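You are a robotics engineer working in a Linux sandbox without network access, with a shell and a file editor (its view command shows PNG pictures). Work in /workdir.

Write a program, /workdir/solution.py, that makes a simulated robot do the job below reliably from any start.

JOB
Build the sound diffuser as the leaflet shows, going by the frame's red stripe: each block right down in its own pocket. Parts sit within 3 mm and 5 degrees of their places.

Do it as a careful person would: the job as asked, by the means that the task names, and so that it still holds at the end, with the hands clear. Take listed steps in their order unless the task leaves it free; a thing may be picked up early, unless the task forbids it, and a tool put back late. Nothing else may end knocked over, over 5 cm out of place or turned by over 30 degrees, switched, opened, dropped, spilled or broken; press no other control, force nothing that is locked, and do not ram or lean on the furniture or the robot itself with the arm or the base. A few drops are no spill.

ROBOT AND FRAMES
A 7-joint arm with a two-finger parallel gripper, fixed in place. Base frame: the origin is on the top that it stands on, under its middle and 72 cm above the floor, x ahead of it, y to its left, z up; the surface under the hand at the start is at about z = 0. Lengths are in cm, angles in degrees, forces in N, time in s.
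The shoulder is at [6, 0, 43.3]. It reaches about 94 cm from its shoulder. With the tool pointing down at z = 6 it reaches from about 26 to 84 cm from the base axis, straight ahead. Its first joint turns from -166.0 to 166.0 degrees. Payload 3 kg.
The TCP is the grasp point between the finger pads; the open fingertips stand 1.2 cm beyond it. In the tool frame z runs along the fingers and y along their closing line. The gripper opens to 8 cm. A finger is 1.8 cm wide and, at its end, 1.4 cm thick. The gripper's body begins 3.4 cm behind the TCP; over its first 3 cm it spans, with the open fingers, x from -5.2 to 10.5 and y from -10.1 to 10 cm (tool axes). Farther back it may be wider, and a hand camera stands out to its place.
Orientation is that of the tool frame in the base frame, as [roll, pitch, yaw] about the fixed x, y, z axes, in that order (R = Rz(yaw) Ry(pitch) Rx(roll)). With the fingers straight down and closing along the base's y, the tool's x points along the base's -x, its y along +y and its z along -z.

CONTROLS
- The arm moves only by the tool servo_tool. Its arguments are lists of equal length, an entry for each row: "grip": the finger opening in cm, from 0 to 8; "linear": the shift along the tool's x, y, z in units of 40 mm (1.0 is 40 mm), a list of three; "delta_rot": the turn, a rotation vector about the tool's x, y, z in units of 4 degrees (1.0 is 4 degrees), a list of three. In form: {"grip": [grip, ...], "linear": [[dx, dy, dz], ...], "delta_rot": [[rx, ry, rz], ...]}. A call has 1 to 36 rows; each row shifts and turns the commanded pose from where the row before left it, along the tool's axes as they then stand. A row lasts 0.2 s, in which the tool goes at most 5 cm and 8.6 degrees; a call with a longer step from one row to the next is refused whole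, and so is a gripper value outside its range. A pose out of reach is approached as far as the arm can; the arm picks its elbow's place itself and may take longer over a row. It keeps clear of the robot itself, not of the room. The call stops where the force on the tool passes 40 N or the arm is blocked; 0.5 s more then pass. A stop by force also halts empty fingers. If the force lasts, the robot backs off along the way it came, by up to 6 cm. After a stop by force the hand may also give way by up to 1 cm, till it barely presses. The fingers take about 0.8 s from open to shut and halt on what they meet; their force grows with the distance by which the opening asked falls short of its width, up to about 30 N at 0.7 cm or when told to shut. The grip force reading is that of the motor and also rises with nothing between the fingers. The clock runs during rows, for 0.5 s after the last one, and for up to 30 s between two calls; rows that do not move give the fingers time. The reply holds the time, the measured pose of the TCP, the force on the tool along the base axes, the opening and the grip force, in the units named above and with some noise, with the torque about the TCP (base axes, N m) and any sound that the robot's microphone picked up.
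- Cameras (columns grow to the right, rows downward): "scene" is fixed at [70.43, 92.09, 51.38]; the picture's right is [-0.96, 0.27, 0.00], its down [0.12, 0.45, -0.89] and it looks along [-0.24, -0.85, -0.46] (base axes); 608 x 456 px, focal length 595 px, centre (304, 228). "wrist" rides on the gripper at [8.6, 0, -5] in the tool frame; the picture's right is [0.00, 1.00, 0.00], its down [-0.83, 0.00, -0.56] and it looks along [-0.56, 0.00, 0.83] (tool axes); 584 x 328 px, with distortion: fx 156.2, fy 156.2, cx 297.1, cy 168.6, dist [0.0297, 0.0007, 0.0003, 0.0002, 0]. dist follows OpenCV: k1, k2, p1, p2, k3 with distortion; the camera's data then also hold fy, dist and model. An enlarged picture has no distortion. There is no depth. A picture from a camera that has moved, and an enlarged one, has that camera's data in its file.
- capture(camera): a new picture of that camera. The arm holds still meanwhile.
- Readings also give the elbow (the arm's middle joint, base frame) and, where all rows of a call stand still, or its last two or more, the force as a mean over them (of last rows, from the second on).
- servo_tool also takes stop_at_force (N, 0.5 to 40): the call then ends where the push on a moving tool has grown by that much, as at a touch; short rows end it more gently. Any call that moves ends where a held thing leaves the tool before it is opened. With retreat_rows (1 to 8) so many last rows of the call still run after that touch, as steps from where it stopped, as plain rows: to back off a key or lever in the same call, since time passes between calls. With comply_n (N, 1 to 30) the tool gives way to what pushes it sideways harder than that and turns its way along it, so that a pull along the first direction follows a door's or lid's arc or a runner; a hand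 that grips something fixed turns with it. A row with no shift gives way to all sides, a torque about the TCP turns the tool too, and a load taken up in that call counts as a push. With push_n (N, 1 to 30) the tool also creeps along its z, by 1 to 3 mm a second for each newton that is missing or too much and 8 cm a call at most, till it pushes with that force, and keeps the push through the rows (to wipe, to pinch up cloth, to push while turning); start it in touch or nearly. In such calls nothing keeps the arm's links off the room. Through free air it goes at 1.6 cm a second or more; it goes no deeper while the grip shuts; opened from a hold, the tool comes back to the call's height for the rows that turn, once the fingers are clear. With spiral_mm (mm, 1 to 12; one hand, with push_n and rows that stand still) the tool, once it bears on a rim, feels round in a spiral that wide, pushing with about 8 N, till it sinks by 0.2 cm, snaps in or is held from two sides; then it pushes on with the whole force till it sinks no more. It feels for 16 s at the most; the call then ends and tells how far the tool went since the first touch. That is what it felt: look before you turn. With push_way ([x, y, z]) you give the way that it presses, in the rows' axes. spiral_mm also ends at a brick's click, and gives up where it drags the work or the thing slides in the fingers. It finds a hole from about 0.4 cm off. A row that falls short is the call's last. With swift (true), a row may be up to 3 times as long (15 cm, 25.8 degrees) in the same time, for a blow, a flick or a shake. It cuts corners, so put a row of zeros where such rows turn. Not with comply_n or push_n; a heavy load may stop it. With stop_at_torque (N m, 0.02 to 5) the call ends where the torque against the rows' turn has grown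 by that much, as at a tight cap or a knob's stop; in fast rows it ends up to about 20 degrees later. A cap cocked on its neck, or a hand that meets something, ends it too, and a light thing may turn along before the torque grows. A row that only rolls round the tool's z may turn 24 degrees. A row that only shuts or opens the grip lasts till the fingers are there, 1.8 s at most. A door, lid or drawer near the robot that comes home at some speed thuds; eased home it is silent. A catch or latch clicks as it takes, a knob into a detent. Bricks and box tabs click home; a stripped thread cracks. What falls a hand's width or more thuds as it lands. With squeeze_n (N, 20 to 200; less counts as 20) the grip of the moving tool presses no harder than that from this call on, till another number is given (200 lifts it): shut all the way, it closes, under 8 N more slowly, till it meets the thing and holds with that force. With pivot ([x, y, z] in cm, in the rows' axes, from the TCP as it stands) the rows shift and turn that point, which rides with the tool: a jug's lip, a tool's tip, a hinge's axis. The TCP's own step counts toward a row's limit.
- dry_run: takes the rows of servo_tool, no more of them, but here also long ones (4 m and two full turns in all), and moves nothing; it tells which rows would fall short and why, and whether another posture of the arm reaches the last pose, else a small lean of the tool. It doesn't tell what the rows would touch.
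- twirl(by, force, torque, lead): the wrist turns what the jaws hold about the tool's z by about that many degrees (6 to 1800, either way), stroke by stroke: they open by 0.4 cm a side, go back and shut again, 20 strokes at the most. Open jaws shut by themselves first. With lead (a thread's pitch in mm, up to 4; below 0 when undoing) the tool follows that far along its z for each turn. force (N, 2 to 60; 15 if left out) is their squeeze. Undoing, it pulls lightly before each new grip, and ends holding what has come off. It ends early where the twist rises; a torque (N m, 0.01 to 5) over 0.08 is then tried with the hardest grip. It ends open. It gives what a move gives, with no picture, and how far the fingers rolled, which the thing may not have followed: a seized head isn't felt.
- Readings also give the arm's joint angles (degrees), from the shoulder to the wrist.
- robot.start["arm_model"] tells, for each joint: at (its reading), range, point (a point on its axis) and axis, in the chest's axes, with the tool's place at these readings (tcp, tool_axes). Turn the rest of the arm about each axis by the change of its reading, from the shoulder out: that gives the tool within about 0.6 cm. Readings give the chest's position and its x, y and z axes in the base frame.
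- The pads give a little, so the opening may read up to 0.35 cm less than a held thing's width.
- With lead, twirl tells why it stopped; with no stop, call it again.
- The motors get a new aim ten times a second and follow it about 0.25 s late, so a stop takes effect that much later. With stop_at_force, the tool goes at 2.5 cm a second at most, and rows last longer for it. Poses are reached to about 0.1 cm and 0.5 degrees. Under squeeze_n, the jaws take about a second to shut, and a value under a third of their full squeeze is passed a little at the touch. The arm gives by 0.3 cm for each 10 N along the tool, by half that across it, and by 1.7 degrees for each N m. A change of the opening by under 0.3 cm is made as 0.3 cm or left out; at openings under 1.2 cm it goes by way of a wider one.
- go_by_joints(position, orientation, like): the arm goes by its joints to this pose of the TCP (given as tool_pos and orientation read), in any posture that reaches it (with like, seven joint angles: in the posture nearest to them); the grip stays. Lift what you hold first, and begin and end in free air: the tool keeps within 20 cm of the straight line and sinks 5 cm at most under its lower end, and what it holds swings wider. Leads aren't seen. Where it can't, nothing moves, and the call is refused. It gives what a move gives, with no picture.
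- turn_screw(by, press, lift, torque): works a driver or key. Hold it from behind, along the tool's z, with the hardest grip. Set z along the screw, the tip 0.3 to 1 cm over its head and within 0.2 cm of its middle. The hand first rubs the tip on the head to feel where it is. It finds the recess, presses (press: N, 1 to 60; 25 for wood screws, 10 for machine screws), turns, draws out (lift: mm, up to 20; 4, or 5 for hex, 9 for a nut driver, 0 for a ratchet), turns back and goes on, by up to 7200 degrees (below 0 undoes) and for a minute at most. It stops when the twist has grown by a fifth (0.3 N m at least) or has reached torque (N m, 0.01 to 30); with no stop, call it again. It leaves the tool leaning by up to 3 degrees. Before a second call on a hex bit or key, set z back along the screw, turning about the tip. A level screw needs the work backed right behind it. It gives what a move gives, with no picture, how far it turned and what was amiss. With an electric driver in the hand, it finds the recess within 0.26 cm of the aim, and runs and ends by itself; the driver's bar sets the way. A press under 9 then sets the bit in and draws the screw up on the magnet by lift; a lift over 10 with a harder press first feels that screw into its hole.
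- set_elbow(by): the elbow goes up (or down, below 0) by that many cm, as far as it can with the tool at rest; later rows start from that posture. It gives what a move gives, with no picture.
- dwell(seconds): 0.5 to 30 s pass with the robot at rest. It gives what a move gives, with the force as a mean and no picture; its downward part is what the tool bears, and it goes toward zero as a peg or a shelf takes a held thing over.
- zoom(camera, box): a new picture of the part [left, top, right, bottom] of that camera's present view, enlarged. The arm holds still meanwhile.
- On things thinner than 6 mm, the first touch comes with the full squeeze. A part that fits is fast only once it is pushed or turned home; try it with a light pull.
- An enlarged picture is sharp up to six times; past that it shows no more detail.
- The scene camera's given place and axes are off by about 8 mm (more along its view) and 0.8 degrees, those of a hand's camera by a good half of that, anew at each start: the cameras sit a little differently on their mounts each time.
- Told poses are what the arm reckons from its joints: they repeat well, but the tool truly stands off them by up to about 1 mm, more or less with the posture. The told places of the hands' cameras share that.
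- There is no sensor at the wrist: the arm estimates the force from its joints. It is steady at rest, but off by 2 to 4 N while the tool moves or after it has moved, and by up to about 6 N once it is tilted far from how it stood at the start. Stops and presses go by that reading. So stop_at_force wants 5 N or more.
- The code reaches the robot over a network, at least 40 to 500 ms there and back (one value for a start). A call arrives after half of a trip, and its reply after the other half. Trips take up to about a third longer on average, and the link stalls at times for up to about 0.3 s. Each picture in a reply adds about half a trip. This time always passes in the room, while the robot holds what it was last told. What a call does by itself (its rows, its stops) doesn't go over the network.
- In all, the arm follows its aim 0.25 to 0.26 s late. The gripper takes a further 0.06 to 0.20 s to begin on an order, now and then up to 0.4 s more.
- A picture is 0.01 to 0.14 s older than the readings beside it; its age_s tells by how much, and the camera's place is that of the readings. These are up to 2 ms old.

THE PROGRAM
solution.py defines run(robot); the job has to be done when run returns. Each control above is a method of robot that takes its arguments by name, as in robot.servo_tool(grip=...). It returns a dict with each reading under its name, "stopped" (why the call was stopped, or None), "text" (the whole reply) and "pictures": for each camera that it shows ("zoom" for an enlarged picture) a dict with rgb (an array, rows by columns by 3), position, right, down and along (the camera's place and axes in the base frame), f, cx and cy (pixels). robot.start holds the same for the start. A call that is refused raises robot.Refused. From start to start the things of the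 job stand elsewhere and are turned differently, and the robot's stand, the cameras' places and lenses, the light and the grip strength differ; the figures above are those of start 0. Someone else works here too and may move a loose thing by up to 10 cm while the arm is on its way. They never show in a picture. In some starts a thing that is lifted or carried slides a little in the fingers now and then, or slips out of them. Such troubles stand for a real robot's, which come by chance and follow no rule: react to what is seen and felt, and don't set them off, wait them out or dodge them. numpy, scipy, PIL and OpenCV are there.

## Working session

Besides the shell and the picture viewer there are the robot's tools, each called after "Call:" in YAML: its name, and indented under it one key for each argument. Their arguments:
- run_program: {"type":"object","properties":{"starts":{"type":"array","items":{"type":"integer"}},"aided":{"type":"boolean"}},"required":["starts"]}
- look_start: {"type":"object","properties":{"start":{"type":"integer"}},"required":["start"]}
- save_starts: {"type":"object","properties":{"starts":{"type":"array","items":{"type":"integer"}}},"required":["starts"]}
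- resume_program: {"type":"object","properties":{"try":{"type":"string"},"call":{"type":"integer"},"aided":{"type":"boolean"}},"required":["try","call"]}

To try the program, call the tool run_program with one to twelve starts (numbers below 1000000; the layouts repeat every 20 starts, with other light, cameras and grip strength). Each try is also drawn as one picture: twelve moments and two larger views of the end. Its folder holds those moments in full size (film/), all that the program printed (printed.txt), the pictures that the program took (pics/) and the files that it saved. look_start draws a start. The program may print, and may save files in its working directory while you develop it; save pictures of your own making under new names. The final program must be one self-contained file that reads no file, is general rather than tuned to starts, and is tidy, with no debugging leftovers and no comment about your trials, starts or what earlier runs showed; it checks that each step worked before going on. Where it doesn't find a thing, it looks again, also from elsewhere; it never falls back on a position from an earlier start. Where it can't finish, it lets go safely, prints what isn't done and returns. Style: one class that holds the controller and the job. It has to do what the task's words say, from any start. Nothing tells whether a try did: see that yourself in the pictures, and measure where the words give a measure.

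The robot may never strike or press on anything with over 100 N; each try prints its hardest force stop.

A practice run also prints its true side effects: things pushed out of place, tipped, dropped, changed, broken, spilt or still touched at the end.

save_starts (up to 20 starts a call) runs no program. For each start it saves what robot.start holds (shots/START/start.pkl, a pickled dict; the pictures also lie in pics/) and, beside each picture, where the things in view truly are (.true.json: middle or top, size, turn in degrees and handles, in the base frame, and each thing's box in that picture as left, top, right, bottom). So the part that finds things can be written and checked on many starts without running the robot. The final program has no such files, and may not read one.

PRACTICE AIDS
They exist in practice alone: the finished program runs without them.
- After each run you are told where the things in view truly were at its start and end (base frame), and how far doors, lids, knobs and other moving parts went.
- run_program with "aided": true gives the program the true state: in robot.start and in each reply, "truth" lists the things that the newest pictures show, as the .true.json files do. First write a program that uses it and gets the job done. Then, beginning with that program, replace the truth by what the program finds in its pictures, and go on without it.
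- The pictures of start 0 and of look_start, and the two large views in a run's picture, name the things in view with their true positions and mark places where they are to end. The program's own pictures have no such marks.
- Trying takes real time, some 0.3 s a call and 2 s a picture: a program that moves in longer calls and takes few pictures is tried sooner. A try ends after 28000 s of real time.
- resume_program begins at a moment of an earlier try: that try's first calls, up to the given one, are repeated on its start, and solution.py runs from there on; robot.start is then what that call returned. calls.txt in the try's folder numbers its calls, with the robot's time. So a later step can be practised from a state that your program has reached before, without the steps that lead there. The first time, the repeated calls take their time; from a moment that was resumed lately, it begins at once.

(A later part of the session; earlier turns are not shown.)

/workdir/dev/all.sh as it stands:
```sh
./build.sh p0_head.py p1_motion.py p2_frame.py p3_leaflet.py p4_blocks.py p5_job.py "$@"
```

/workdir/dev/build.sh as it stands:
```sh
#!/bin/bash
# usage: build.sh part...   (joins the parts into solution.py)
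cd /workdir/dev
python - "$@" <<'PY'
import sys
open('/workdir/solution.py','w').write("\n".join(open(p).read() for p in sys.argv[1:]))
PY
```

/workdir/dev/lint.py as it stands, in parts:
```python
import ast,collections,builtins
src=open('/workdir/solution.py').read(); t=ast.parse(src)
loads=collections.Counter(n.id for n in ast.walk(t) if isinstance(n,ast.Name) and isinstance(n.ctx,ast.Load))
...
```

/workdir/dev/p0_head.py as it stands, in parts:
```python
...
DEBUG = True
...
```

```bash
cd /workdir && sed -n 900,1220p solution.py
```

```text
    def block_edge_finder(self, block):
        """A measure for align() that finds the block's outline and the edges between its faces."""
        things = self.standing_boxes(but=block) + self.fixtures()[1:2]

        def measure(view, box, reach):
            along, first, second = (np.repeat(part, 8, axis=0) for part in BLOCK_EDGES)
            points = (first + second + along * np.tile(np.linspace(-0.8, 0.8, 8), 12)[:, None]) * block.half
            eye = place(inv(box), self.camera(view)[None, :3, 3])[0] - points
            facing = np.array([(unit(eye) * normal).sum(1) for normal in (first, second)])
            inner = facing.min(0) > 0
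            share = np.where(inner, 0.5, abs(facing[0]) > abs(facing[1]))[:, None]
            points -= BEVEL * (share * first + (1 - share) * second)
            keep = np.where(inner, facing.min(0) > 0.2, facing.max(0) > 0)
            keep &= self.in_sight(view, place(box, points), things, margin=0.15)
            if not keep.any():
                return np.zeros((0, 3)), np.zeros((0, 2)), np.zeros((0, 2)), np.zeros(0)
            points, inner = points[keep], inner[keep, None]
            along, outward = along[keep] @ box[:3, :3].T, (first + second)[keep] @ box[:3, :3].T
            middle, normal, steps, pixels = self.cross_edges(view, place(box, points), along, outward, reach)
            profile = np.exp(sample(view.log, pixels, np.nan).mean(2))
            change = np.nan_to_num((profile[:, :-2] - profile[:, 2:]) / profile.mean(1, keepdims=True))
            change = norm(2 * change - 1.5 * change.mean(-1, keepdims=True), axis=-1)
            own = self.colours(view)[..., KINDS.index(block.kind)]
            across = (0.5 * min(steps[-1], 5) + 1) * normal[:, None]
            before, after = (sample(own, pixels[:, 1:-1, 1] + side * across) for side in (-1, 1))
            fitting = np.where(inner, before * after, before * (1.2 - after))
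            offset, strength = self.strongest(change * cv2.blur(fitting, (3, 1)), steps[1:-1])
            return points, middle + normal * offset[:, None], normal, (strength > 0.02) * 1.0

        return measure

    def refine(self, block, views, loose=0.5, sinking=0.5):
        """Fits the block's pose to its edges. One that stands or lies flat stays so."""
        upward = abs(block.pose[2, :3])
        shifts = loose + (sinking - loose) * upward ** 2
        turns = np.maximum(8 * upward, 1e-3) if upward.max() > 0.9999 else (6, 6, 6)
        block.pose, agreement = self.align(block.pose, self.block_edge_finder(block), views,
                                           (*shifts, *turns), (0.6, 0.45, 0.3, 0.2, 0.15))
        return agreement

    def guess_poses(self, kind, seed, views, evidences):
        """Seated, standing, lying and leaning poses that explain the colour round the seed, with scores."""
        guesses = []
        seats = self.frame @ pose([centre + (0, 0, HEIGHTS[kind] / 2) for centre in POCKETS.values()])
        seats = seats[norm(seats[:, :2, 3] - seed[:2], axis=1) < PITCH]
        if len(seats):
            scores = self.outline_scores(kind, seats, views, evidences, band=0.4)[0]
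            guesses.append((seats[scores.argmax()], scores.max() + 0.15 * (scores.max() > 0.5)))
        for count, tilt, steps, handicap in ((300, 0, (0.8, 0.8, 0.5, 0, 0, 18), 0.0),
                                             (600, 90, (0.5, 0.8, 0.8, 18, 0, 0), 0.03),
                                             (2000, None, (0.7, 0.7, 0.7, 15, 15, 15), 0.08)):
            if any(score > 0.78 for _, score in guesses):
                break
            if tilt is None:
                rotations = Rotation.random(count, random_state=self.random).as_matrix()
            else:
                rotations = turn_about(2, self.random.uniform(0, 180, count)) @ turn_about(1, tilt)
            positions = seed + 1.3 * self.random.normal(size=(count, 3))
            resting = self.frame[2, 3] - TRAY_DEPTH + abs(rotations[:, 2]) @ block_half(kind)
            positions[:, 2] = np.where(np.arange(count) % 3, resting, np.maximum(positions[:, 2], resting))
            found, score = self.search_pose(kind, pose(positions, rotations), views, evidences, steps)
            guesses.append((found, score - handicap))
        return guesses

    def oddness(self, block):
        """How unlikely the block's pose is: inside something, afloat, or tilted with nothing to lean on."""
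        foot = lowest(block.pose, block.half)
        things = self.standing_boxes() + self.fixtures()
        room = self.gaps((block.pose[None, None], block.half[None]), things)[0]
        propped = any(gap < 0.6 and highest(*thing) > foot + 0.65 for gap, thing in zip(room, things))
        height = foot - self.frame[2, 3] + TABLE_DEPTH
        if room[:len(self.blocks) + 2].min() < -1.2 or height < -0.6:
            return np.inf
        tilted, afloat = abs(block.pose[2, :3]).max() < 0.99, min(room.min(), height) > 0.5
        return 0.2 * (tilted and not propped) + 0.2 * afloat

    def block_at(self, kind, seed, views, evidences):
        """The block that best fits both the colour and the edges round the seed, if there is one."""
        best, best_merit = None, 0.7
        for guess, score in self.guess_poses(kind, seed, views, evidences):
            if score > 0.45:
                block = new_block(kind, guess)
                agreement = self.refine(block, views)
                merit = score + 0.4 * agreement - self.oddness(block)
                if agreement > 0.4 and merit > best_merit:
                    best, best_merit = block, merit
        return best

    def discover(self, views):
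        """Adds the blocks that the views show and that are not known yet."""
        axes = np.arange(8.0, 100), np.arange(-60.0, 75), self.frame[2, 3] - TABLE_DEPTH + np.arange(0.7, 13)
        voxels = np.stack(np.meshgrid(*axes, indexing="ij"), -1)
        pixels = [self.project(view, voxels) for view in views]
        untried = np.ones((len(KINDS),) + voxels.shape[:3])
        untried *= (abs(place(inv(self.leaflet[0]), voxels)) > self.leaflet[1] + 1).any(-1)
        evidences = None
        for _ in range(60):
            lacking = [self.lacking(kind) > 0 for kind in KINDS]
            if not any(lacking):
                return
            if evidences is None:
                evidences = [self.evidence(view, self.blocks) for view in views]
                values = np.array([[sample(layer, at) for layer in evidence]
                                   for evidence, at in zip(evidences, pixels)])
                witnesses = np.maximum((values != 0).sum(0), 2)
                votes = uniform_filter(values.sum(0) / (witnesses + 0.5), (1, 3, 3, 2))
            votes *= untried * np.reshape(lacking, (-1, 1, 1, 1))
            layer, *at = np.unravel_index(votes.argmax(), votes.shape)
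            if votes.max() < 0.3:
                return
            kind, seed = KINDS[layer], voxels[tuple(at)]
            untried[layer] *= norm(voxels - seed, axis=-1) > 2.5
            showing = [index for index in range(len(views)) if values[(index, layer, *at)] != 0]
            if len(showing) < 2:
                continue
            block = self.block_at(kind, seed, [views[i] for i in showing], [evidences[i] for i in showing])
            if block:
                self.check_seat(block)
                self.blocks.append(block)
                evidences = None

    def lacking(self, kind):
        """How many blocks of the kind are still to be found."""
        return list(self.plan.values()).count(kind) - sum(block.kind == kind for block in self.blocks)

    def seat(self, pocket):
        """The pose of the block that belongs in the pocket, when it is right down in it."""
        return self.frame @ pose(POCKETS[pocket] + (0, 0, HEIGHTS[self.plan[pocket]] / 2))

    def check_seat(self, block):
        """Notes the pocket that the block belongs in and is right down in, if there is one."""
        block.pocket = None
        for pocket, kind in self.plan.items():
            seat = self.seat(pocket)
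            off = place(inv(seat), block.pose[None, :3, 3])[0]
            if kind == block.kind and norm(off[:2]) < 0.6 and off[2] < 0.4 and lean_of(block.pose) < 5:
                block.pocket, block.pose = pocket, seat

    def forget(self, block):
        self.blocks = [other for other in self.blocks if other is not block]

    def is_there(self, block, views):
        """Whether the views show the block in its place; None if they show too little of it."""
        others = [other for other in self.blocks if other is not block]
        evidences = [self.evidence(view, others) for view in views]
        nudges = pose(flat_grid(*[(-0.2, 0, 0.2)] * 2).reshape(-1, 3))
        scores, shown = self.outline_scores(block.kind, nudges @ block.pose, views, evidences, band=0.4)
        return bool(scores.max() > 0.42) if shown.min() > 0.45 else None

    def clear_views(self, block, views):
        """Those of the views in which the block is near and little hidden."""
        things = self.standing_boxes(but=block) + [self.leaflet]
        corners = place(block.pose, box_corners(0.8 * block.half))
        return [view for view in views if self.in_sight(view, corners, things).sum() >= 4
                and norm(self.camera(view)[:3, 3] - block.pose[:3, 3]) < 40]

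    def review(self, views):
        """Forgets and gives the blocks that the views show to be gone, and fits the others anew."""
        gone = []
        for block in self.blocks:
            clear = self.clear_views(block, views)
            if self.is_there(block, clear) is False:
                self.forget(block)
                gone.append(block)
            elif len(clear) > 1:
                before = block.pose
                if self.refine(block, clear) < 0.6:
                    block.pose = before
                self.check_seat(block)
        return gone

    def views_of(self, spot, count=3):
        """Pictures of the spot's surroundings from several sides."""
        views = []
        for _ in range(count):
            tool = self.viewpoint(spot, 26, [self.camera(view)[:3, 3] for view in views])
            if tool is not None and self.travel(tool):
                views.append(self.look(spot + box_corners((15, 15, 3))))
        return views

    def survey(self, first=None):
        """Looks at the given spot, then ever farther round it or the frame, until all blocks are known."""
        spots = list(place(self.frame, np.array([(x, y, 0.0) for x, y in SWEEP])))
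        if first is not None:
            spots = [first, *sorted(spots, key=lambda spot: norm(spot - first))]
        views = []
        for _ in range(len(SWEEP) + 5):
            new = self.views_of(np.append(spots.pop(0)[:2], self.frame[2, 3] + 1))
            gone = self.review(new)
            views = views[-6:] + new
            if len(views) > 1:
                self.discover(views)
            spots[:0] = [block.pose[:3, 3] for block in gone if self.lacking(block.kind)][:1]
            if not spots or not any(self.lacking(kind) for kind in KINDS):
                return

    # ------------------------------------------------------------------ choosing a move

    def find_parking(self):
        """Finds places where blocks can wait: bare ones before the frame, and where blocks stand now."""
        spots = place(self.frame, flat_grid(np.arange(-34, 35, 2.0), np.arange(-25, -16, 2.0), -TABLE_DEPTH))
        spots = spots[abs(norm(spots[..., :2], axis=-1) - 57) < 18]
        patch = flat_grid(*[np.linspace(-4, 4, 17)] * 2).reshape(-1, 3)
        patches = spots[:, None] + patch @ self.frame[:3, :3].T
        plain, marked = np.zeros((2, len(spots)), bool)
        for part in np.array_split(spots[np.argsort(spots @ self.frame[:3, 0])], 3):
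            for view in self.views_of(part.mean(0), count=1):
                tints = np.float32(tint(cv2.GaussianBlur(view.rgb, (0, 0), 2) / self.white))
                rough = abs(tints[..., 2] - cv2.GaussianBlur(tints[..., 2], (0, 0), 6)) > 0.03
                odd = np.float32(rough | (abs(tints[..., :2]).max(-1) > 0.2))
                seen = self.in_sight(view, patches, self.standing_boxes(), margin=0.8).all(1)
                even = sample(odd, self.project(view, patches)).mean(1) < 0.01
                plain, marked = plain | seen & even, marked | seen & ~even
        feet = [block.pose[:3, 3] - (0, 0, block.half[2]) for block in self.blocks if lean_of(block.pose) < 1]
        self.parking = np.array([*spots[plain & ~marked], *(foot for foot in feet if norm(foot[:2]) < 75)])

    def parking_poses(self, block, tilt=0.0, avoid=()):
        """Poses to set the block down in, with the given tilt, at the best few free places."""
        taken = [box[:2, 3] for box, _ in self.standing_boxes()] + [self.frame[:2, 3]]
        before_frame = place(inv(self.frame), self.parking)[:, 1]
        merit = -0.15 * abs(before_frame + 17) - 0.1 * abs(norm(self.parking[:, :2], axis=1) - 56)
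        for other in avoid:
            merit += 0.5 * np.minimum(norm(self.parking - other.pose[:3, 3], axis=1), 20)
        spots = []
        for _ in range(3):
            apart = norm(np.array(taken)[:, None] - self.parking[:, :2], axis=-1).min(0, initial=10)
            if (apart > 6.5).any():
                spots.append(self.parking[np.where(apart > 6.5, apart + merit, -np.inf).argmax()])
                taken.append(spots[-1][:2])
        rotations = self.frame[:3, :3] @ turn_about(2, np.arange(0, 360, 45.0)) @ turn_about(1, tilt)
        poses = pose(np.reshape(spots, (-1, 1, 3)), rotations).reshape(-1, 4, 4)
        return raised(poses, abs(poses[:, 2, :3]) @ block.half)

    def rate_poses(self, tools, block, opening, floor):
        """What it costs to come down to each tool pose with the block, and which blocks are in the way."""
        others = [other for other in self.blocks if other is not block]
        costs, in_way = np.full(tools.shape[:-2], np.inf), np.zeros(tools.shape[:-2] + (len(others),), bool)
        able = reachable(tools) & (tools[..., 2, 2] < -0.45)
        tools, floor = tools[able], np.broadcast_to(floor, able.shape)[able]
        poses, halves = self.hand_boxes(tools, opening)
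        things = self.fixtures() + self.standing_boxes(but=block)
        lifts = [(kept_off_shoulder(raised(tools, height)) - tools)[:, :3, 3] for height in (0, 3.5, 6.5)]
        fingers_and_hand = ((slice(4), 0.0), (slice(4, None), 0.3))
        room = np.min([self.gaps((pose(lift[:, None]) @ poses[:, part], halves[part]), things, 1.5) - margin
                       for lift in lifts for part, margin in fingers_and_hand], axis=0)
        fixed = len(things) - len(others)
        drift = abs((lifts[1] * tools[:, :3, 1])[:, :2].sum(1))
        free = (room[:, :fixed].min(1) > 0.1) & (lowest(poses, halves).min(1) > floor + 0.75) & (drift < 0.35)
        in_way[able] = room[:, fixed:] < 0.1
        span, bend, roll = posture(tools)
        strain = (np.maximum(span - SPAN_MAX + 1.5, 0) + np.maximum(SPAN_MIN + 1 - span, 0)) / 2
        strain += np.maximum(abs(roll + 45) - 110, 0) / 50 + np.maximum(5 - bend, 0) / 20
        tightness = np.maximum(0.8 - np.where(room < 0.1, 1, room)[:, fixed:].min(1, initial=1), 0)
        costs[able] = np.where(free, lean_of(tools) / 40 + strain + tightness, np.inf)
        return costs, in_way

    def troubles(self, block, staying):
        """The other blocks, and what it costs to take each of them out of the way."""
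        others = [other for other in self.blocks if other is not block]
        fixed = {id(other) for other in staying}
        return others, [1e3 if id(other) in fixed else 12 if other.pocket else 6 for other in others]

    def best_move(self, block, targets, target_costs, staying, precise):
        """The cheapest way to take the block to one of the target poses, with the blocks in its way."""
        others, trouble = self.troubles(block, staying)
        holds, share = grips(block.kind, turning=lean_of(block.pose) > 15)
        alike = block.pose @ SYMMETRIES
        picks, puts = alike[:, None] @ holds, targets[:, None] @ holds
        pick_costs, pick_in_way = self.rate_poses(picks, block, OPEN, lowest(block.pose, block.half))
        put_costs, put_in_way = self.rate_poses(puts, block, SIDE + 0.6, lowest(targets, block.half)[:, None])
        put_in_way |= self.gaps((raised(targets, 1.0)[:, None], block.half[None]),
                                self.standing_boxes(but=block))[:, None] < 0.1
        pick_costs += self.mishaps(picks)
        if precise:
            # The camera has to see both the held block and the frame.
            rise = np.degrees(np.arcsin(puts[..., 2, 0]))
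            put_costs += (np.maximum(-rise - 8, 0) / 5) ** 2 + (np.maximum(rise - 15, 0) / 10) ** 2
        # A block is laid down only so that it can be stood up by the next move.
        standing_up = np.where(abs(lean_of(puts) - 53) < 10, put_costs + put_in_way @ trouble, 20).min(1)
        target_costs = target_costs + np.where(lean_of(targets) > 85, standing_up, 0)
        in_way = pick_in_way[:, None] | put_in_way
        costs = (pick_costs[:, None] + put_costs + target_costs[:, None] + 2 * (1 - share) + in_way @ trouble
                 + abs(posture(picks)[2][:, None] - posture(puts)[2]) / 300)
        if costs.min() >= 1e3:
            return None
        which, target, hold = at = np.unravel_index(costs.argmin(), costs.shape)
        return SimpleNamespace(block=block, start=alike[which], hold=holds[hold], target=targets[target],
                               cost=costs[at], pocket=None, in_way=list(compress(others, in_way[at])))

    def move_to_pocket(self, block, staying):
        """The best way to put the block straight into one of the empty pockets of its kind."""
        pockets = [pocket for pocket in self.empty_pockets() if self.plan[pocket] == block.kind]
        seats = np.array([self.seat(pocket) for pocket in pockets])
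        targets = (seats[:, None] @ QUARTER_TURNS).reshape(-1, 4, 4)
        move = self.best_move(block, targets, 0, staying, precise=True)
        if move:
            move.pocket = pockets[norm(seats[:, :3, 3] - move.target[:3, 3], axis=1).argmin()]
        return move

    def move_to_parking(self, block, staying):
        """A block that lies is stood up, or let go so that it falls upright, or at least laid anew."""
        tilt_costs = {0.0: 5 + 200 * (block.parkings > 0)}
        if lean_of(block.pose) > 15:
            tipping = np.degrees(np.arctan2(SIDE, HEIGHTS[block.kind]))
            tilt_costs = {0.0: 5, 0.35 * tipping: 8, 0.7 * tipping: 10, 90.0: 11 + 10 * block.parkings}
        targets = [self.parking_poses(block, tilt, staying) for tilt in tilt_costs]
        costs = np.add.outer(list(tilt_costs.values()), np.arange(len(targets[0])) // 8 * 0.3).ravel()
        move = None
        if len(costs):
            move = self.best_move(block, np.concatenate(targets), costs, staying, precise=False)
        return move or self.move_by_drag(block, staying)

    def move_by_drag(self, block, staying):
        """A drag by its top, with the fingers shut, that brings a block to where they can grip it."""
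        others, trouble = self.troubles(block, staying)
        floor = lowest(block.pose, block.half)
        top = block.pose[:3, 3] + (0, 0, 1 / (abs(block.pose[2, :3]) / block.half).max())
        heading, lean, ahead = np.array(list(product(
            range(0, 360, 20), (-45, -25, 0, 25, 45, 60), (-0.6, 0.9)))).T
        tips = hand_pose(top, heading, lean) @ pose(np.outer(np.sign(lean), (0.9, 0, 0)) - (0, 0, 1.2))
        holds = grips(block.kind, turning=True)[0]
```

```bash
cd /workdir && sed -n 1220,1530p solution.py
```

```text
        holds = grips(block.kind, turning=True)[0]
        best = None
        for angle, length in product(range(0, 360, 45), (4.0, 8.0, 12.0)):
            way = (self.frame[:3, :3] @ turn_about(2, angle))[:, 0]
            slide = pose(np.outer(np.arange(0, length + 1, 2), way))
            path, tools = slide @ block.pose, pose(np.outer(ahead, way)) @ tips
            room = self.gaps((raised(path, 0.3)[:, None], block.half[None]),
                             self.standing_boxes(but=block) + self.fixtures())
            hit = room.min(0) < np.minimum(room[0], 0) - 0.2
            if hit[len(others):].any():
                continue
            costs, in_way = self.rate_poses(slide @ tools[:, None], block, 0.0, floor)
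            in_way = in_way.any(1) | hit[:len(others)]
            picks = (path[-1] @ SYMMETRIES)[:, None] @ holds
            grip_costs, grip_in_way = self.rate_poses(picks, block, OPEN, floor)
            costs = (20 + costs.max(1) + in_way @ trouble + 2 * ahead + length / 3 + self.mishaps(tools)
                     + min((grip_costs + grip_in_way @ trouble).min(), 100)
                     + norm(path[-1, :2, 3] - self.frame[:2, 3]) / 3)
            index = costs.argmin()
            if costs[index] < (best.cost if best else 1e3):
                best = SimpleNamespace(block=block, start=tools[index], hold=None, target=path[-1],
                                       cost=costs[index], pocket=None,
                                       in_way=list(compress(others, in_way[index])))
        return best

    def mishaps(self, tools):
        """The added cost of tool poses that are like those from which a move went wrong."""
        return sum(3 * ((norm(tools[..., :3, 3] - tool[:3, 3], axis=-1) < 1.5)
                        & (norm(turn_between(tools, tool), axis=-1) < 25)) for tool in self.blocked)

    def free_move(self, options, staying=()):
        """The best move of the options, or one that clears its way. An option is a planner and a block."""
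        staying = list(staying)
        while True:
            moves = [planner(block, staying) for planner, block in options]
            move = min(filter(None, moves), key=lambda move: move.cost, default=None)
            if move is None or not move.in_way:
                return move
            clearing = self.free_move([(self.move_to_parking, other) for other in move.in_way],
                                      staying + [move.block])
            if clearing:
                move.block.urgent |= clearing.block.pocket is not None
                return clearing
            staying += move.in_way

    def next_move(self, kind):
        """The move that best gets a block of the kind nearer to its pocket.

        Strays on the frame go first, and so do blocks for whose sake a pocket was emptied.
        """
        loose = [block for block in self.blocks if block.pocket is None]
        strays = [block for block in loose if block.urgent
                  or (abs(place(inv(self.frame), block.pose[None, :3, 3])[0, :2]) < FRAME_HALF + 1).all()]
        for blocks in (strays, [block for block in loose if block.kind == kind]):
            move = self.free_move([(self.move_to_parking, block) for block in blocks]
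                                  + [(self.move_to_pocket, block) for block in blocks if block.kind == kind])
            if move:
                return move
        return None

    # ------------------------------------------------------------------ making a move

    def hover_over(self, tool, height):
        """The pose straight above the tool pose in which the hand is higher than the given height."""
        poses, halves = self.hand_boxes(tool[None], OPEN)
        return kept_off_shoulder(raised(tool, max(height - lowest(poses, halves).min(), 0)))

    def rise(self):
        above = self.hover_over(self.tool, BLOCK_TOPS + 2.5)
        self.follow(kept_off_shoulder(line(self.tool, above, step=2.0)))

    def look_for(self, *blocks):
        """Finds the blocks anew, first where they were last known to be."""
        for block in blocks:
            self.forget(block)
        self.survey(blocks[0].pose[:3, 3])

    def holding(self):
        return abs(self.reading["width"] - SIDE) < 0.4

    def take(self, move):
        """Looks at the block once more and takes it. Tells whether it is in the hand."""
        block = move.block
        self.opening = OPEN
        height = max(highest(block.pose, block.half) + 3, BLOCK_TOPS + 2)
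        if not self.travel(self.hover_over(move.start @ move.hold, height)):
            self.blocked.append(move.start @ move.hold)
            return False
        view = self.look()
        block.pose = move.start
        agreement = self.refine(block, [view], loose=0.4, sinking=0.04)
        doubted = [other for other in self.blocks if other.pocket is None
                   and norm(other.pose[:2, 3] - block.pose[:2, 3]) < 16
                   and (other is block and agreement < 0.45
                        or self.is_there(other, self.clear_views(other, [view])) is False)
                   and all(norm(other.pose[:3, 3] - spot) > 0.6 for spot in self.rechecked)]
        if doubted:
            self.rechecked += [other.pose[:3, 3] for other in doubted]
            self.look_for(*doubted)
            return False
        grasp = block.pose @ move.hold
        self.follow(kept_off_shoulder(line(self.tool, self.hover_over(grasp, self.tool[2, 3] - 2), step=1.0)))
        self.feel_to(grasp)
        if norm(self.tool[:3, 3] - grasp[:3, 3]) < 0.4:
            self.set_fingers(0)
            if self.holding():
                block.in_hand = centred(inv(self.tool) @ block.pose)
                block.pocket, block.urgent, self.held, self.rechecked = None, False, block, []
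                return True
        self.blocked.append(grasp)
        self.set_fingers(OPEN)
        self.rise()
        self.look_for(block)
        return False

    def measure_hold(self, view):
        """Finds how the block sits in the fingers, as it may have slid. Tells whether that was seen."""
        block = self.held
        expected = view.tool @ block.in_hand
        evidences = [self.evidence(view, [other for other in self.blocks if other is not block])]
        guesses = [*raised(expected, -np.array([0.0, 0.5, 1.0, 1.7])),
                   self.search_pose(block.kind, expected[None].repeat(20, 0), [view], evidences,
                                    (0.35, 0, 0.5, 0, 5, 0))[0]]
        best = 0.25
        for guess in guesses:
            fitted, agreement = self.align(guess, self.block_edge_finder(block), [view],
                                           (0.25, 0.1, 0.3, 1, 3, 1), (0.45, 0.3, 0.2, 0.12, 0.08))
            slid, turned = norm((fitted - expected)[:3, 3]), norm(turn_between(expected, fitted))
            merit = agreement - slid / 8 - turned / 80
            if merit > best + 0.08:
                best, block.in_hand = merit, inv(view.tool) @ fitted
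        return best > 0.25

    def aim(self, move):
        """Carries the block over its target and looks. Gives the tool pose that sets it down."""
        block = self.held
        near = [highest(box, half) for box, half in self.standing_boxes()
                if norm(box[:2, 3] - move.target[:2, 3]) < 12]
        clear = max(near + [self.frame[2, 3] + FRAME_TOP]) + 2.0 - lowest(move.target, block.half)
        for _ in range(3):
            goal = move.target @ inv(block.in_hand)
            if not self.travel(raised(goal, clear)) or not self.holding():
                return None
            view = self.look(place(self.tool @ block.in_hand, box_corners(block.half + 0.8)))
            if not self.measure_hold(view) and move.pocket:
                return None
            if move.pocket:
                view = self.look(self.frame_outline(1))
                frame, agreement = self.align(self.frame, self.measure_frame, [view],
                                              (0.1, 0.1, 1e-3, 1e-3, 1e-3, 0.4), (0.4, 0.25, 0.15, 0.12))
                if agreement > 0.5:
                    move.target, self.frame = frame @ inv(self.frame) @ move.target, frame
            new_goal = move.target @ inv(block.in_hand)
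            if not reachable(new_goal) or self.gaps(self.hand_boxes(new_goal[None], SIDE + 0.4),
                                                    self.fixtures() + self.standing_boxes()).min() < -0.1:
                return None
            if norm(turn_between(goal, new_goal)) < 4 and norm(goal[:3, 3] - new_goal[:3, 3]) < 0.8:
                break
        return new_goal

    def insert(self, move):
        """Lowers the block into its pocket, feeling round if it meets the rim. Tells whether it is down."""
        for _ in range(2):
            goal = self.aim(move)
            if goal is None:
                return False
            height = self.tool[2, 3] - goal[2, 3]
            if not self.feel_to(raised(goal, height - 0.8), raised(goal, FRAME_TOP + 0.8)):
                self.feel_to(raised(goal, FRAME_TOP + 0.3), raised(goal, -1.0), step=0.2)
            if self.holding() and 0.25 < self.tool[2, 3] - goal[2, 3] < FRAME_TOP + 0.4:
                self.follow([self.tool] * 10, push_n=10, push_way=self.downward(), spiral_mm=3)
            if not self.holding():
                return False
            if self.tool[2, 3] - goal[2, 3] < 0.3:
                return True
        return False

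    def park(self, move):
        """Sets the block down on the table. Tells whether the table was felt."""
        goal = self.aim(move)
        if goal is None:
            return False
        touched = not self.feel_to(raised(goal, 2.0)) and self.feel_to(raised(goal, -2.0), force=6, step=0.2)
        if not touched and self.holding():
            self.parking = self.parking[norm(self.parking[:, :2] - move.target[:2, 3], axis=1) > 6]
        return touched and self.holding()

    def let_go(self):
        """Opens the fingers just enough to free the block, and rises clear of it."""
        block, self.held = self.held, None
        block.pose = self.tool @ block.in_hand
        self.set_fingers(SIDE + 0.7)
        self.rise()

    def put_aside(self):
        """Sets the held block down anywhere safe, however it sits in the fingers."""
        block = self.held
        for _ in range(3):
            if not self.holding():
                return
            targets = np.concatenate([self.parking_poses(block, tilt) for tilt in (0.0, 90.0)])
            targets = (targets[:, None] @ SYMMETRIES).reshape(-1, 4, 4)
            tools = targets @ inv(block.in_hand)
            costs, in_way = self.rate_poses(tools, block, SIDE + 0.6, lowest(targets, block.half))
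            costs += np.where(in_way.any(1), np.inf, lean_of(targets) / 30 + self.mishaps(tools))
            costs += abs(posture(tools)[2] - posture(self.tool)[2]) / 300
            if not np.isfinite(costs).any():
                break
            self.blocked.append(tools[costs.argmin()])
            if self.park(SimpleNamespace(target=targets[costs.argmin()], pocket=None)):
                return
        # Failing that, it goes back where it came from, or down as it is over a free place.
        goals = [raised(block.pose @ inv(block.in_hand), 2.0)]
        goals += [pose((target - self.tool)[:3, 3] * (1, 1, 0)) @ self.tool
                  for target in self.parking_poses(block)[::8]]
        for goal in goals:
            if not self.holding() or self.room(goal[None])[0] > 0 and self.travel(goal):
                break
        if self.holding():
            height = lowest(self.tool @ block.in_hand, block.half) - self.frame[2, 3] + TABLE_DEPTH
            self.feel_to(raised(self.tool, -height - 0.5), force=6, step=0.3)

    def drag(self, move):
        """Comes down on the block with the fingers shut, and slides it along under a light press."""
        self.blocked.append(move.start)
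        self.opening = 0.0
        if (self.travel(self.hover_over(move.start, BLOCK_TOPS + 2))
                and self.feel_to(raised(move.start, 1.0), raised(move.start, -0.8), force=5, step=0.3)
                and abs(self.tool[2, 3] - move.start[2, 3]) < 1.0):
            end = pose(move.target[:3, 3] - move.block.pose[:3, 3]) @ self.tool
            self.follow(line(self.tool, end, step=0.5), push_n=8, push_way=self.downward())
            move.block.pose = move.target
        self.rise()
        self.look_for(move.block)

    def make_move(self, move):
        """Takes a block to its pocket or to a parking place, and checks where it ended."""
        block = move.block
        if move.hold is None:
            self.drag(move)
            return
        if not self.take(move):
            return
        done = self.insert(move) if move.pocket else self.park(move)
        if not done:
            self.put_aside()
        self.let_go()
        if done and abs(block.pose[2, 3] - move.target[2, 3]) < 0.45 and not 5 < lean_of(move.target) < 85:
            block.pose, block.parkings = move.target, 0 if move.pocket else block.parkings + 1
            view = self.look(place(block.pose, box_corners(block.half + 3)))
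            agreement = self.refine(block, [view], *((0.06, 0.6) if move.pocket else (0.4, 0.15)))
            self.check_seat(block)
            if agreement > 0.35 and block.pocket == move.pocket and self.is_there(block, [view]) is not False:
                return
        self.look_for(block)

    # ------------------------------------------------------------------ the job

    def empty_pockets(self):
        filled = [block.pocket for block in self.blocks]
        return [pocket for pocket in self.plan if pocket not in filled]

    def prepare(self):
        """Finds the frame, the plan, the blocks and places to set blocks aside."""
        first_view = self.find_frame()
        self.read_leaflet()
        self.calibrate([first_view])
        self.survey()
        self.find_parking()

    def build(self):
        """Follows the leaflet's steps, lowest blocks first, and checks the whole at the end."""
        searches = dict.fromkeys(KINDS, 0)
        for _ in range(MOST_MOVES):
            if not self.empty_pockets():
                self.survey(self.frame[:3, 3])
                if not self.empty_pockets():
                    return
            for kind in sorted({self.plan[pocket] for pocket in self.empty_pockets()}, key=KINDS.index):
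                move = self.next_move(kind)
                if move:
                    self.make_move(move)
                    break
                if searches[kind] < 2:
                    searches[kind] += 1
                    self.blocks = [block for block in self.blocks if block.pocket]
                    self.survey()
                    break
            else:
                raise RuntimeError("the last blocks cannot be found or reached")
        raise RuntimeError("too many moves went wrong")

    def run(self):
        """Does the job. Where it cannot, it sets down what it holds and tells what is left."""
        try:
            self.prepare()
            self.build()
            print("The diffuser is built.")
        except (RuntimeError, self.robot.Refused) as trouble:
            if self.held:
                with suppress(self.robot.Refused):
                    self.put_aside()
                    self.let_go()
            empty = [f"{self.plan[pocket]} in row {pocket[0] + 1}, column {pocket[1] + 1}"
                     for pocket in self.empty_pockets()]
            print(f"Not finished: {trouble}. Not in place: {'; '.join(empty) or 'all blocks'}.")


def run(robot):
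    DiffuserBuilder(robot).run()
```

```bash
cd /workdir/dev && cat > final.sh <<'EOF'
#!/bin/bash
# joins the parts and leaves out the DEBUG lines
cd /workdir/dev; ./all.sh
python - <<'PY'
s=open('/workdir/solution.py').read()
s="".join(l for l in s.splitlines(True) if 'DEBUG' not in l)
s=s.replace("\n\n\n    # ---","\n\n    # ---")
open('/workdir/solution.py','w').write(s.rstrip()+"\n")
PY
EOF
./final.sh; python lint.py | grep -v undefined; cd /workdir; python -c "import solution; print('ok')"; grep -n "open(\|pickle\|DEBUG\|truth" solution.py; md5sum solution.py; cp solution.py dev/final_v1.py; df -h /workdir | tail -1
```

```text
unused top run
no doc __init__
no doc measure
ok
d6a35577dd25cd4fa9c6a13778d93770  solution.py
/dev/vda        252G  5.4G   76G   7% /
```

Call:
run_program:
  starts: [102,103,105,106,110,111]

```text
start 102: the program ran to its end; ended at 913 s after 437 calls; force stops 0; side effects: none; picture: runs/021_start102/film.png
truly, at the start (base frame, cm): teal diffuser block middle [79.3, 22.5, 4.5], turned -140.0 degrees; cream diffuser block middle [44.3, -3.0, 2.5], turned -133.0 degrees; brown diffuser block middle [69.7, 32.1, 5.5], turned -137.0 degrees; orange diffuser block middle [79.3, 32.1, 3.5], turned -130.0 degrees; teal diffuser block middle [69.7, 41.7, 4.5], turned -134.0 degrees; orange diffuser block middle [34.6, -3.0, 3.5], turned -138.0 degrees; brown diffuser block middle [40.7, -12.5, 5.5], turned -20.0 degrees; teal diffuser block middle [44.3, 6.6, 4.5], turned -135.0 degrees; cream diffuser block middle [34.6, 6.6, 2.5], turned -139.0 degrees; brown diffuser block middle [74.5, 46.5, 5.5], turned -132.0 degrees; cream diffuser block middle [74.5, 36.9, 2.5], turned -136.0 degrees; teal diffuser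 block middle [49.1, 1.8, 4.5], turned -140.0 degrees; cream diffuser block middle [39.5, 11.5, 2.5], turned -133.0 degrees; orange diffuser block middle [29.8, 1.8, 3.5], turned -137.0 degrees; cream diffuser block middle [74.5, 27.3, 2.5], turned -130.0 degrees; orange diffuser block middle [64.9, 36.9, 3.5], turned -134.0 degrees
truly, at the end (base frame, cm): teal diffuser block middle [55.4, 20.8, 5.4], turned -135.0 degrees; cream diffuser block middle [58.3, 29.3, 3.4], turned -135.0 degrees; brown diffuser block middle [52.6, 23.7, 6.4], turned -135.0 degrees; orange diffuser block middle [55.5, 26.4, 4.4], turned -136.0 degrees; teal diffuser block middle [66.8, 20.8, 5.4], turned 135.0 degrees; orange diffuser block middle [64.0, 23.6, 4.4], turned -135.0 degrees; brown diffuser block middle [61.2, 26.4, 6.4], turned 45.0 degrees; teal diffuser block middle [55.4, 9.4, 5.4], turned -135.0 degrees; cream diffuser block middle [52.6, 17.9, 3.4], turned -135.0 degrees; brown diffuser block middle [61.1, 15.1, 6.4], turned -135.0 degrees; cream diffuser block middle [52.6, 12.3, 3.4], turned 135.0 degrees; teal diffuser block middle [55.4, 15.1, 5.4], turned -135.0 degrees; cream diffuser block middle [58.3, 23.6, 3.4], turned -135.0 degrees; orange diffuser block middle [49.8, 15.1, 4.4], turned -135.0 degrees; cream diffuser block middle [63.9, 17.9, 3.4], turned -135.0 degrees; orange diffuser block middle [49.9, 20.8, 4.4], turned -135.0 degrees
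The diffuser is built.

start 103: the program ran to its end; ended at 1007 s after 418 calls; force stops 0; side effects: none; picture: runs/021_start103/film.png
truly, at the start (base frame, cm): teal diffuser block middle [79.3, 22.5, 4.5], turned -140.0 degrees; cream diffuser block middle [44.3, -3.0, 2.5], turned -133.0 degrees; brown diffuser block middle [69.7, 32.1, 5.5], turned -137.0 degrees; orange diffuser block middle [79.3, 32.1, 3.5], turned -130.0 degrees; teal diffuser block middle [69.7, 41.7, 4.5], turned -134.0 degrees; orange diffuser block middle [34.6, -3.0, 3.5], turned -138.0 degrees; brown diffuser block middle [39.6, -10.9, 5.5], turned 94.0 degrees; teal diffuser block middle [44.3, 6.6, 4.5], turned -135.0 degrees; cream diffuser block middle [34.6, 6.6, 2.5], turned -139.0 degrees; brown diffuser block middle [74.5, 46.5, 5.5], turned -132.0 degrees; cream diffuser block middle [74.5, 36.9, 2.5], turned -136.0 degrees; teal diffuser block middle [49.1, 1.8, 4.5], turned -140.0 degrees; cream diffuser block middle [39.5, 11.5, 2.5], turned -133.0 degrees; orange diffuser block middle [29.8, 1.8, 3.5], turned -137.0 degrees; cream diffuser block middle [74.5, 27.3, 2.5], turned -130.0 degrees; orange diffuser block middle [64.9, 36.9, 3.5], turned -134.0 degrees
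truly, at the end (base frame, cm): teal diffuser block middle [55.5, 20.8, 5.4], turned -135.0 degrees; cream diffuser block middle [64.0, 18.0, 3.4], turned -135.0 degrees; brown diffuser block middle [52.7, 23.6, 6.4], turned -135.0 degrees; orange diffuser block middle [55.5, 26.4, 4.4], turned -135.0 degrees; teal diffuser block middle [55.5, 9.5, 5.4], turned -135.0 degrees; orange diffuser block middle [63.9, 23.6, 4.4], turned -135.0 degrees; brown diffuser block middle [61.2, 20.8, 6.4], turned 135.0 degrees; teal diffuser block middle [66.8, 20.9, 5.4], turned -135.0 degrees; cream diffuser block middle [52.7, 17.9, 3.4], turned -135.0 degrees; brown diffuser block middle [61.2, 15.1, 6.4], turned -135.0 degrees; cream diffuser block middle [52.7, 12.2, 3.4], turned 135.0 degrees; teal diffuser block middle [55.5, 15.1, 5.4], turned -135.0 degrees; cream diffuser block middle [58.3, 23.7, 3.4], turned -135.0 degrees; orange diffuser block middle [49.9, 15.1, 4.4], turned -135.0 degrees; cream diffuser block middle [58.3, 29.3, 3.4], turned -45.0 degrees; orange diffuser block middle [49.8, 20.7, 4.4], turned -135.0 degrees
The diffuser is built.

start 105: the program ran to its end; ended at 1445 s after 839 calls; force stops 0; side effects: none; picture: runs/021_start105/film.png
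truly, at the start (base frame, cm): teal diffuser block middle [79.3, 22.5, 4.5], turned -140.0 degrees; cream diffuser block middle [44.3, -3.0, 2.5], turned -133.0 degrees; brown diffuser block middle [69.7, 32.1, 5.5], turned -137.0 degrees; orange diffuser block middle [80.3, 31.9, 3.5], turned 4.0 degrees; teal diffuser block middle [69.7, 41.7, 4.5], turned -134.0 degrees; orange diffuser block middle [34.6, -3.0, 3.5], turned -138.0 degrees; brown diffuser block middle [39.5, -7.8, 5.5], turned -131.0 degrees; teal diffuser block middle [44.3, 6.6, 4.5], turned -135.0 degrees; cream diffuser block middle [34.6, 6.6, 2.5], turned -139.0 degrees; brown diffuser block middle [74.5, 46.5, 5.5], turned -132.0 degrees; cream diffuser block middle [74.5, 36.9, 2.5], turned -136.0 degrees; teal diffuser block middle [49.1, 1.8, 4.5], turned -140.0 degrees; cream diffuser block middle [39.5, 11.5, 2.5], turned -133.0 degrees; orange diffuser block middle [29.8, 1.8, 3.5], turned -137.0 degrees; cream diffuser block middle [74.5, 27.3, 2.5], turned -130.0 degrees; orange diffuser block middle [64.9, 36.9, 3.5], turned -134.0 degrees
truly, at the end (base frame, cm): teal diffuser block middle [55.5, 20.8, 5.4], turned -135.0 degrees; cream diffuser block middle [52.6, 12.3, 3.4], turned -135.0 degrees; brown diffuser block middle [52.5, 23.6, 6.4], turned -135.0 degrees; orange diffuser block middle [55.5, 26.4, 4.4], turned -45.0 degrees; teal diffuser block middle [55.5, 15.2, 5.4], turned 136.0 degrees; orange diffuser block middle [63.9, 23.7, 4.4], turned -135.0 degrees; brown diffuser block middle [61.2, 15.2, 6.4], turned -135.0 degrees; teal diffuser block middle [55.5, 9.4, 5.4], turned -135.0 degrees; cream diffuser block middle [52.6, 18.0, 3.4], turned -135.0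 degrees; brown diffuser block middle [61.1, 20.8, 6.4], turned -135.0 degrees; cream diffuser block middle [58.2, 29.2, 3.4], turned -135.0 degrees; teal diffuser block middle [66.8, 20.9, 5.4], turned -135.0 degrees; cream diffuser block middle [58.3, 23.7, 3.4], turned -134.0 degrees; orange diffuser block middle [49.8, 15.1, 4.4], turned -135.0 degrees; cream diffuser block middle [64.0, 18.1, 3.4], turned -135.0 degrees; orange diffuser block middle [49.8, 20.8, 4.4], turned -134.0 degrees
The diffuser is built.

start 106: the program ran to its end; ended at 851 s after 399 calls; force stops 0; side effects: none; picture: runs/021_start106/film.png
truly, at the start (base frame, cm): teal diffuser block middle [79.3, 22.5, 4.5], turned -140.0 degrees; cream diffuser block middle [44.3, -3.0, 2.5], turned -133.0 degrees; brown diffuser block middle [69.7, 32.1, 5.5], turned -137.0 degrees; orange diffuser block middle [79.3, 32.1, 3.5], turned -130.0 degrees; teal diffuser block middle [69.7, 41.7, 4.5], turned -134.0 degrees; orange diffuser block middle [34.6, -3.0, 3.5], turned -138.0 degrees; brown diffuser block middle [40.1, -13.4, 5.5], turned -88.0 degrees; teal diffuser block middle [44.3, 6.6, 4.5], turned -135.0 degrees; cream diffuser block middle [34.6, 6.6, 2.5], turned -139.0 degrees; brown diffuser block middle [74.5, 46.5, 5.5], turned -132.0 degrees; cream diffuser block middle [74.5, 36.9, 2.5], turned -136.0 degrees; teal diffuser block middle [49.1, 1.8, 4.5], turned -140.0 degrees; cream diffuser block middle [39.5, 11.5, 2.5], turned -133.0 degrees; orange diffuser block middle [29.8, 1.8, 3.5], turned -137.0 degrees; cream diffuser block middle [74.5, 27.3, 2.5], turned -130.0 degrees; orange diffuser block middle [64.9, 36.9, 3.5], turned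 -134.0 degrees
truly, at the end (base frame, cm): teal diffuser block middle [55.5, 9.5, 5.4], turned -135.0 degrees; cream diffuser block middle [52.6, 12.4, 3.4], turned -135.0 degrees; brown diffuser block middle [52.6, 23.7, 6.4], turned -135.0 degrees; orange diffuser block middle [55.4, 26.5, 4.4], turned -135.0 degrees; teal diffuser block middle [55.5, 20.8, 5.4], turned -135.0 degrees; orange diffuser block middle [63.9, 23.7, 4.4], turned -135.0 degrees; brown diffuser block middle [61.1, 20.8, 6.4], turned -45.0 degrees; teal diffuser block middle [66.8, 20.9, 5.4], turned -135.0 degrees; cream diffuser block middle [52.7, 18.0, 3.4], turned -135.0 degrees; brown diffuser block middle [61.1, 26.5, 6.4], turned 135.0 degrees; cream diffuser block middle [58.3, 29.4, 3.4], turned -135.0 degrees; teal diffuser block middle [55.5, 15.2, 5.4], turned -135.0 degrees; cream diffuser block middle [58.3, 23.7, 3.4], turned -135.0 degrees; orange diffuser block middle [49.8, 15.1, 4.4], turned -135.0 degrees; cream diffuser block middle [63.9, 18.1, 3.4], turned -135.0 degrees; orange diffuser block middle [49.8, 20.8, 4.4], turned -133.0 degrees
The diffuser is built.

start 110: the program ran to its end; ended at 914 s after 419 calls; force stops 0; side effects: none; picture: runs/021_start110/film.png
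truly, at the start (base frame, cm): teal diffuser block middle [79.3, 22.5, 4.5], turned -140.0 degrees; cream diffuser block middle [44.3, -3.0, 2.5], turned -133.0 degrees; brown diffuser block middle [69.7, 32.1, 5.5], turned -137.0 degrees; orange diffuser block middle [79.3, 32.1, 3.5], turned -130.0 degrees; teal diffuser block middle [69.7, 41.7, 4.5], turned -134.0 degrees; orange diffuser block middle [34.6, -3.0, 3.5], turned -138.0 degrees; brown diffuser block middle [39.5, -7.8, 5.5], turned -131.0 degrees; teal diffuser block middle [44.3, 6.6, 4.5], turned -135.0 degrees; cream diffuser block middle [34.6, 6.6, 2.5], turned -139.0 degrees; brown diffuser block middle [74.5, 46.5, 5.5], turned -132.0 degrees; cream diffuser block middle [74.5, 36.9, 2.5], turned -136.0 degrees; teal diffuser block middle [49.1, 1.8, 4.5], turned -140.0 degrees; cream diffuser block middle [39.5, 11.5, 2.5], turned -133.0 degrees; orange diffuser block middle [28.2, 3.6, 3.5], turned -66.0 degrees; cream diffuser block middle [74.5, 27.3, 2.5], turned -130.0 degrees; orange diffuser block middle [64.9, 36.9, 3.5], turned -134.0 degrees
truly, at the end (base frame, cm): teal diffuser block middle [47.1, 18.0, 5.4], turned -135.0 degrees; cream diffuser block middle [58.4, 29.3, 3.4], turned -135.0 degrees; brown diffuser block middle [52.7, 23.6, 6.4], turned -135.0 degrees; orange diffuser block middle [49.9, 15.2, 4.4], turned -45.0 degrees; teal diffuser block middle [55.6, 20.8, 5.4], turned -135.0 degrees; orange diffuser block middle [64.0, 23.6, 4.4], turned -135.0 degrees; brown diffuser block middle [61.3, 15.2, 6.4], turned -135.0 degrees; teal diffuser block middle [55.6, 9.4, 5.4], turned -135.0 degrees; cream diffuser block middle [64.0, 18.0, 3.4], turned -135.0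 degrees; brown diffuser block middle [61.2, 26.5, 6.4], turned -45.0 degrees; cream diffuser block middle [52.8, 12.3, 3.4], turned 45.0 degrees; teal diffuser block middle [55.5, 15.2, 5.4], turned -135.0 degrees; cream diffuser block middle [58.4, 23.6, 3.4], turned -135.0 degrees; orange diffuser block middle [55.6, 26.5, 4.4], turned -45.0 degrees; cream diffuser block middle [52.7, 17.9, 3.4], turned -135.0 degrees; orange diffuser block middle [49.9, 20.8, 4.4], turned -135.0 degrees
The diffuser is built.

start 111: the program ran to its end; ended at 1572 s after 710 calls; force stops 0; side effects: none; picture: runs/021_start111/film.png
truly, at the start (base frame, cm): teal diffuser block middle [79.3, 22.5, 4.5], turned -140.0 degrees; cream diffuser block middle [44.3, -3.0, 2.5], turned -133.0 degrees; brown diffuser block middle [69.7, 32.1, 5.5], turned -137.0 degrees; orange diffuser block middle [79.3, 32.1, 3.5], turned -130.0 degrees; teal diffuser block middle [69.7, 41.7, 4.5], turned -134.0 degrees; orange diffuser block middle [34.6, -3.0, 3.5], turned -138.0 degrees; brown diffuser block middle [41.1, -9.0, 5.5], turned 98.0 degrees; teal diffuser block middle [44.3, 6.6, 4.5], turned -135.0 degrees; cream diffuser block middle [34.6, 6.6, 2.5], turned -139.0 degrees; brown diffuser block middle [74.5, 46.5, 5.5], turned -132.0 degrees; cream diffuser block middle [74.5, 36.9, 2.5], turned -136.0 degrees; teal diffuser block middle [49.1, 1.8, 4.5], turned -140.0 degrees; cream diffuser block middle [39.5, 11.5, 2.5], turned -133.0 degrees; orange diffuser block middle [29.8, 1.8, 3.5], turned -137.0 degrees; cream diffuser block middle [74.5, 27.3, 2.5], turned -130.0 degrees; orange diffuser block middle [64.9, 36.9, 3.5], turned -134.0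 degrees
truly, at the end (base frame, cm): teal diffuser block middle [55.4, 20.9, 5.4], turned -135.0 degrees; cream diffuser block middle [63.9, 18.1, 3.4], turned -134.0 degrees; brown diffuser block middle [52.5, 23.7, 6.4], turned -135.0 degrees; orange diffuser block middle [49.8, 15.1, 4.4], turned -45.0 degrees; teal diffuser block middle [66.7, 20.9, 5.4], turned -135.0 degrees; orange diffuser block middle [55.4, 26.5, 4.4], turned -135.0 degrees; brown diffuser block middle [61.0, 26.6, 6.4], turned 136.0 degrees; teal diffuser block middle [55.4, 9.5, 5.4], turned -135.0 degrees; cream diffuser block middle [52.5, 18.0, 3.4], turned -135.0 degrees; brown diffuser block middle [61.0, 15.2, 6.4], turned -134.0 degrees; cream diffuser block middle [52.6, 12.3, 3.4], turned 135.0 degrees; teal diffuser block middle [55.4, 15.1, 5.4], turned -135.0 degrees; cream diffuser block middle [58.2, 23.7, 3.4], turned -135.0 degrees; orange diffuser block middle [63.8, 23.7, 4.4], turned -135.0 degrees; cream diffuser block middle [58.2, 29.3, 3.4], turned -45.0 degrees; orange diffuser block middle [49.7, 20.8, 4.4], turned 135.0 degrees
The diffuser is built.
```

```bash
cd /workdir; md5sum solution.py dev/final_v1.py; ls runs | tail -8; ls runs/021_start105; ls runs/021_start105/film; cat runs/021_start105/printed.txt; head -20 runs/021_start105/calls.txt
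```

```text
d6a35577dd25cd4fa9c6a13778d93770  solution.py
d6a35577dd25cd4fa9c6a13778d93770  dev/final_v1.py
019_start42
020_start42
021_start102
021_start103
021_start105
021_start106
021_start110
021_start111
calls.txt
film
film.png
pics
printed.txt
solution.py
00_0s.png
01_45s.png
02_105s.png
03_156s.png
04_225s.png
05_325s.png
06_512s.png
07_704s.png
08_868s.png
09_1014s.png
10_1247s.png
11_1445s.png
The diffuser is built.
1 7.3 s servo_tool
2 7.5 s zoom
3 10.9 s zoom
4 12.1 s set_elbow
5 17.1 s servo_tool
6 17.3 s zoom
7 20.7 s servo_tool
8 20.9 s zoom
9 25.1 s servo_tool
10 25.3 s zoom
11 28.6 s servo_tool
12 28.8 s zoom
13 33.7 s servo_tool
14 33.9 s zoom
15 38.2 s servo_tool
16 38.5 s zoom
17 39.6 s set_elbow
18 45.2 s servo_tool
19 45.4 s zoom
20 46.8 s set_elbow
```

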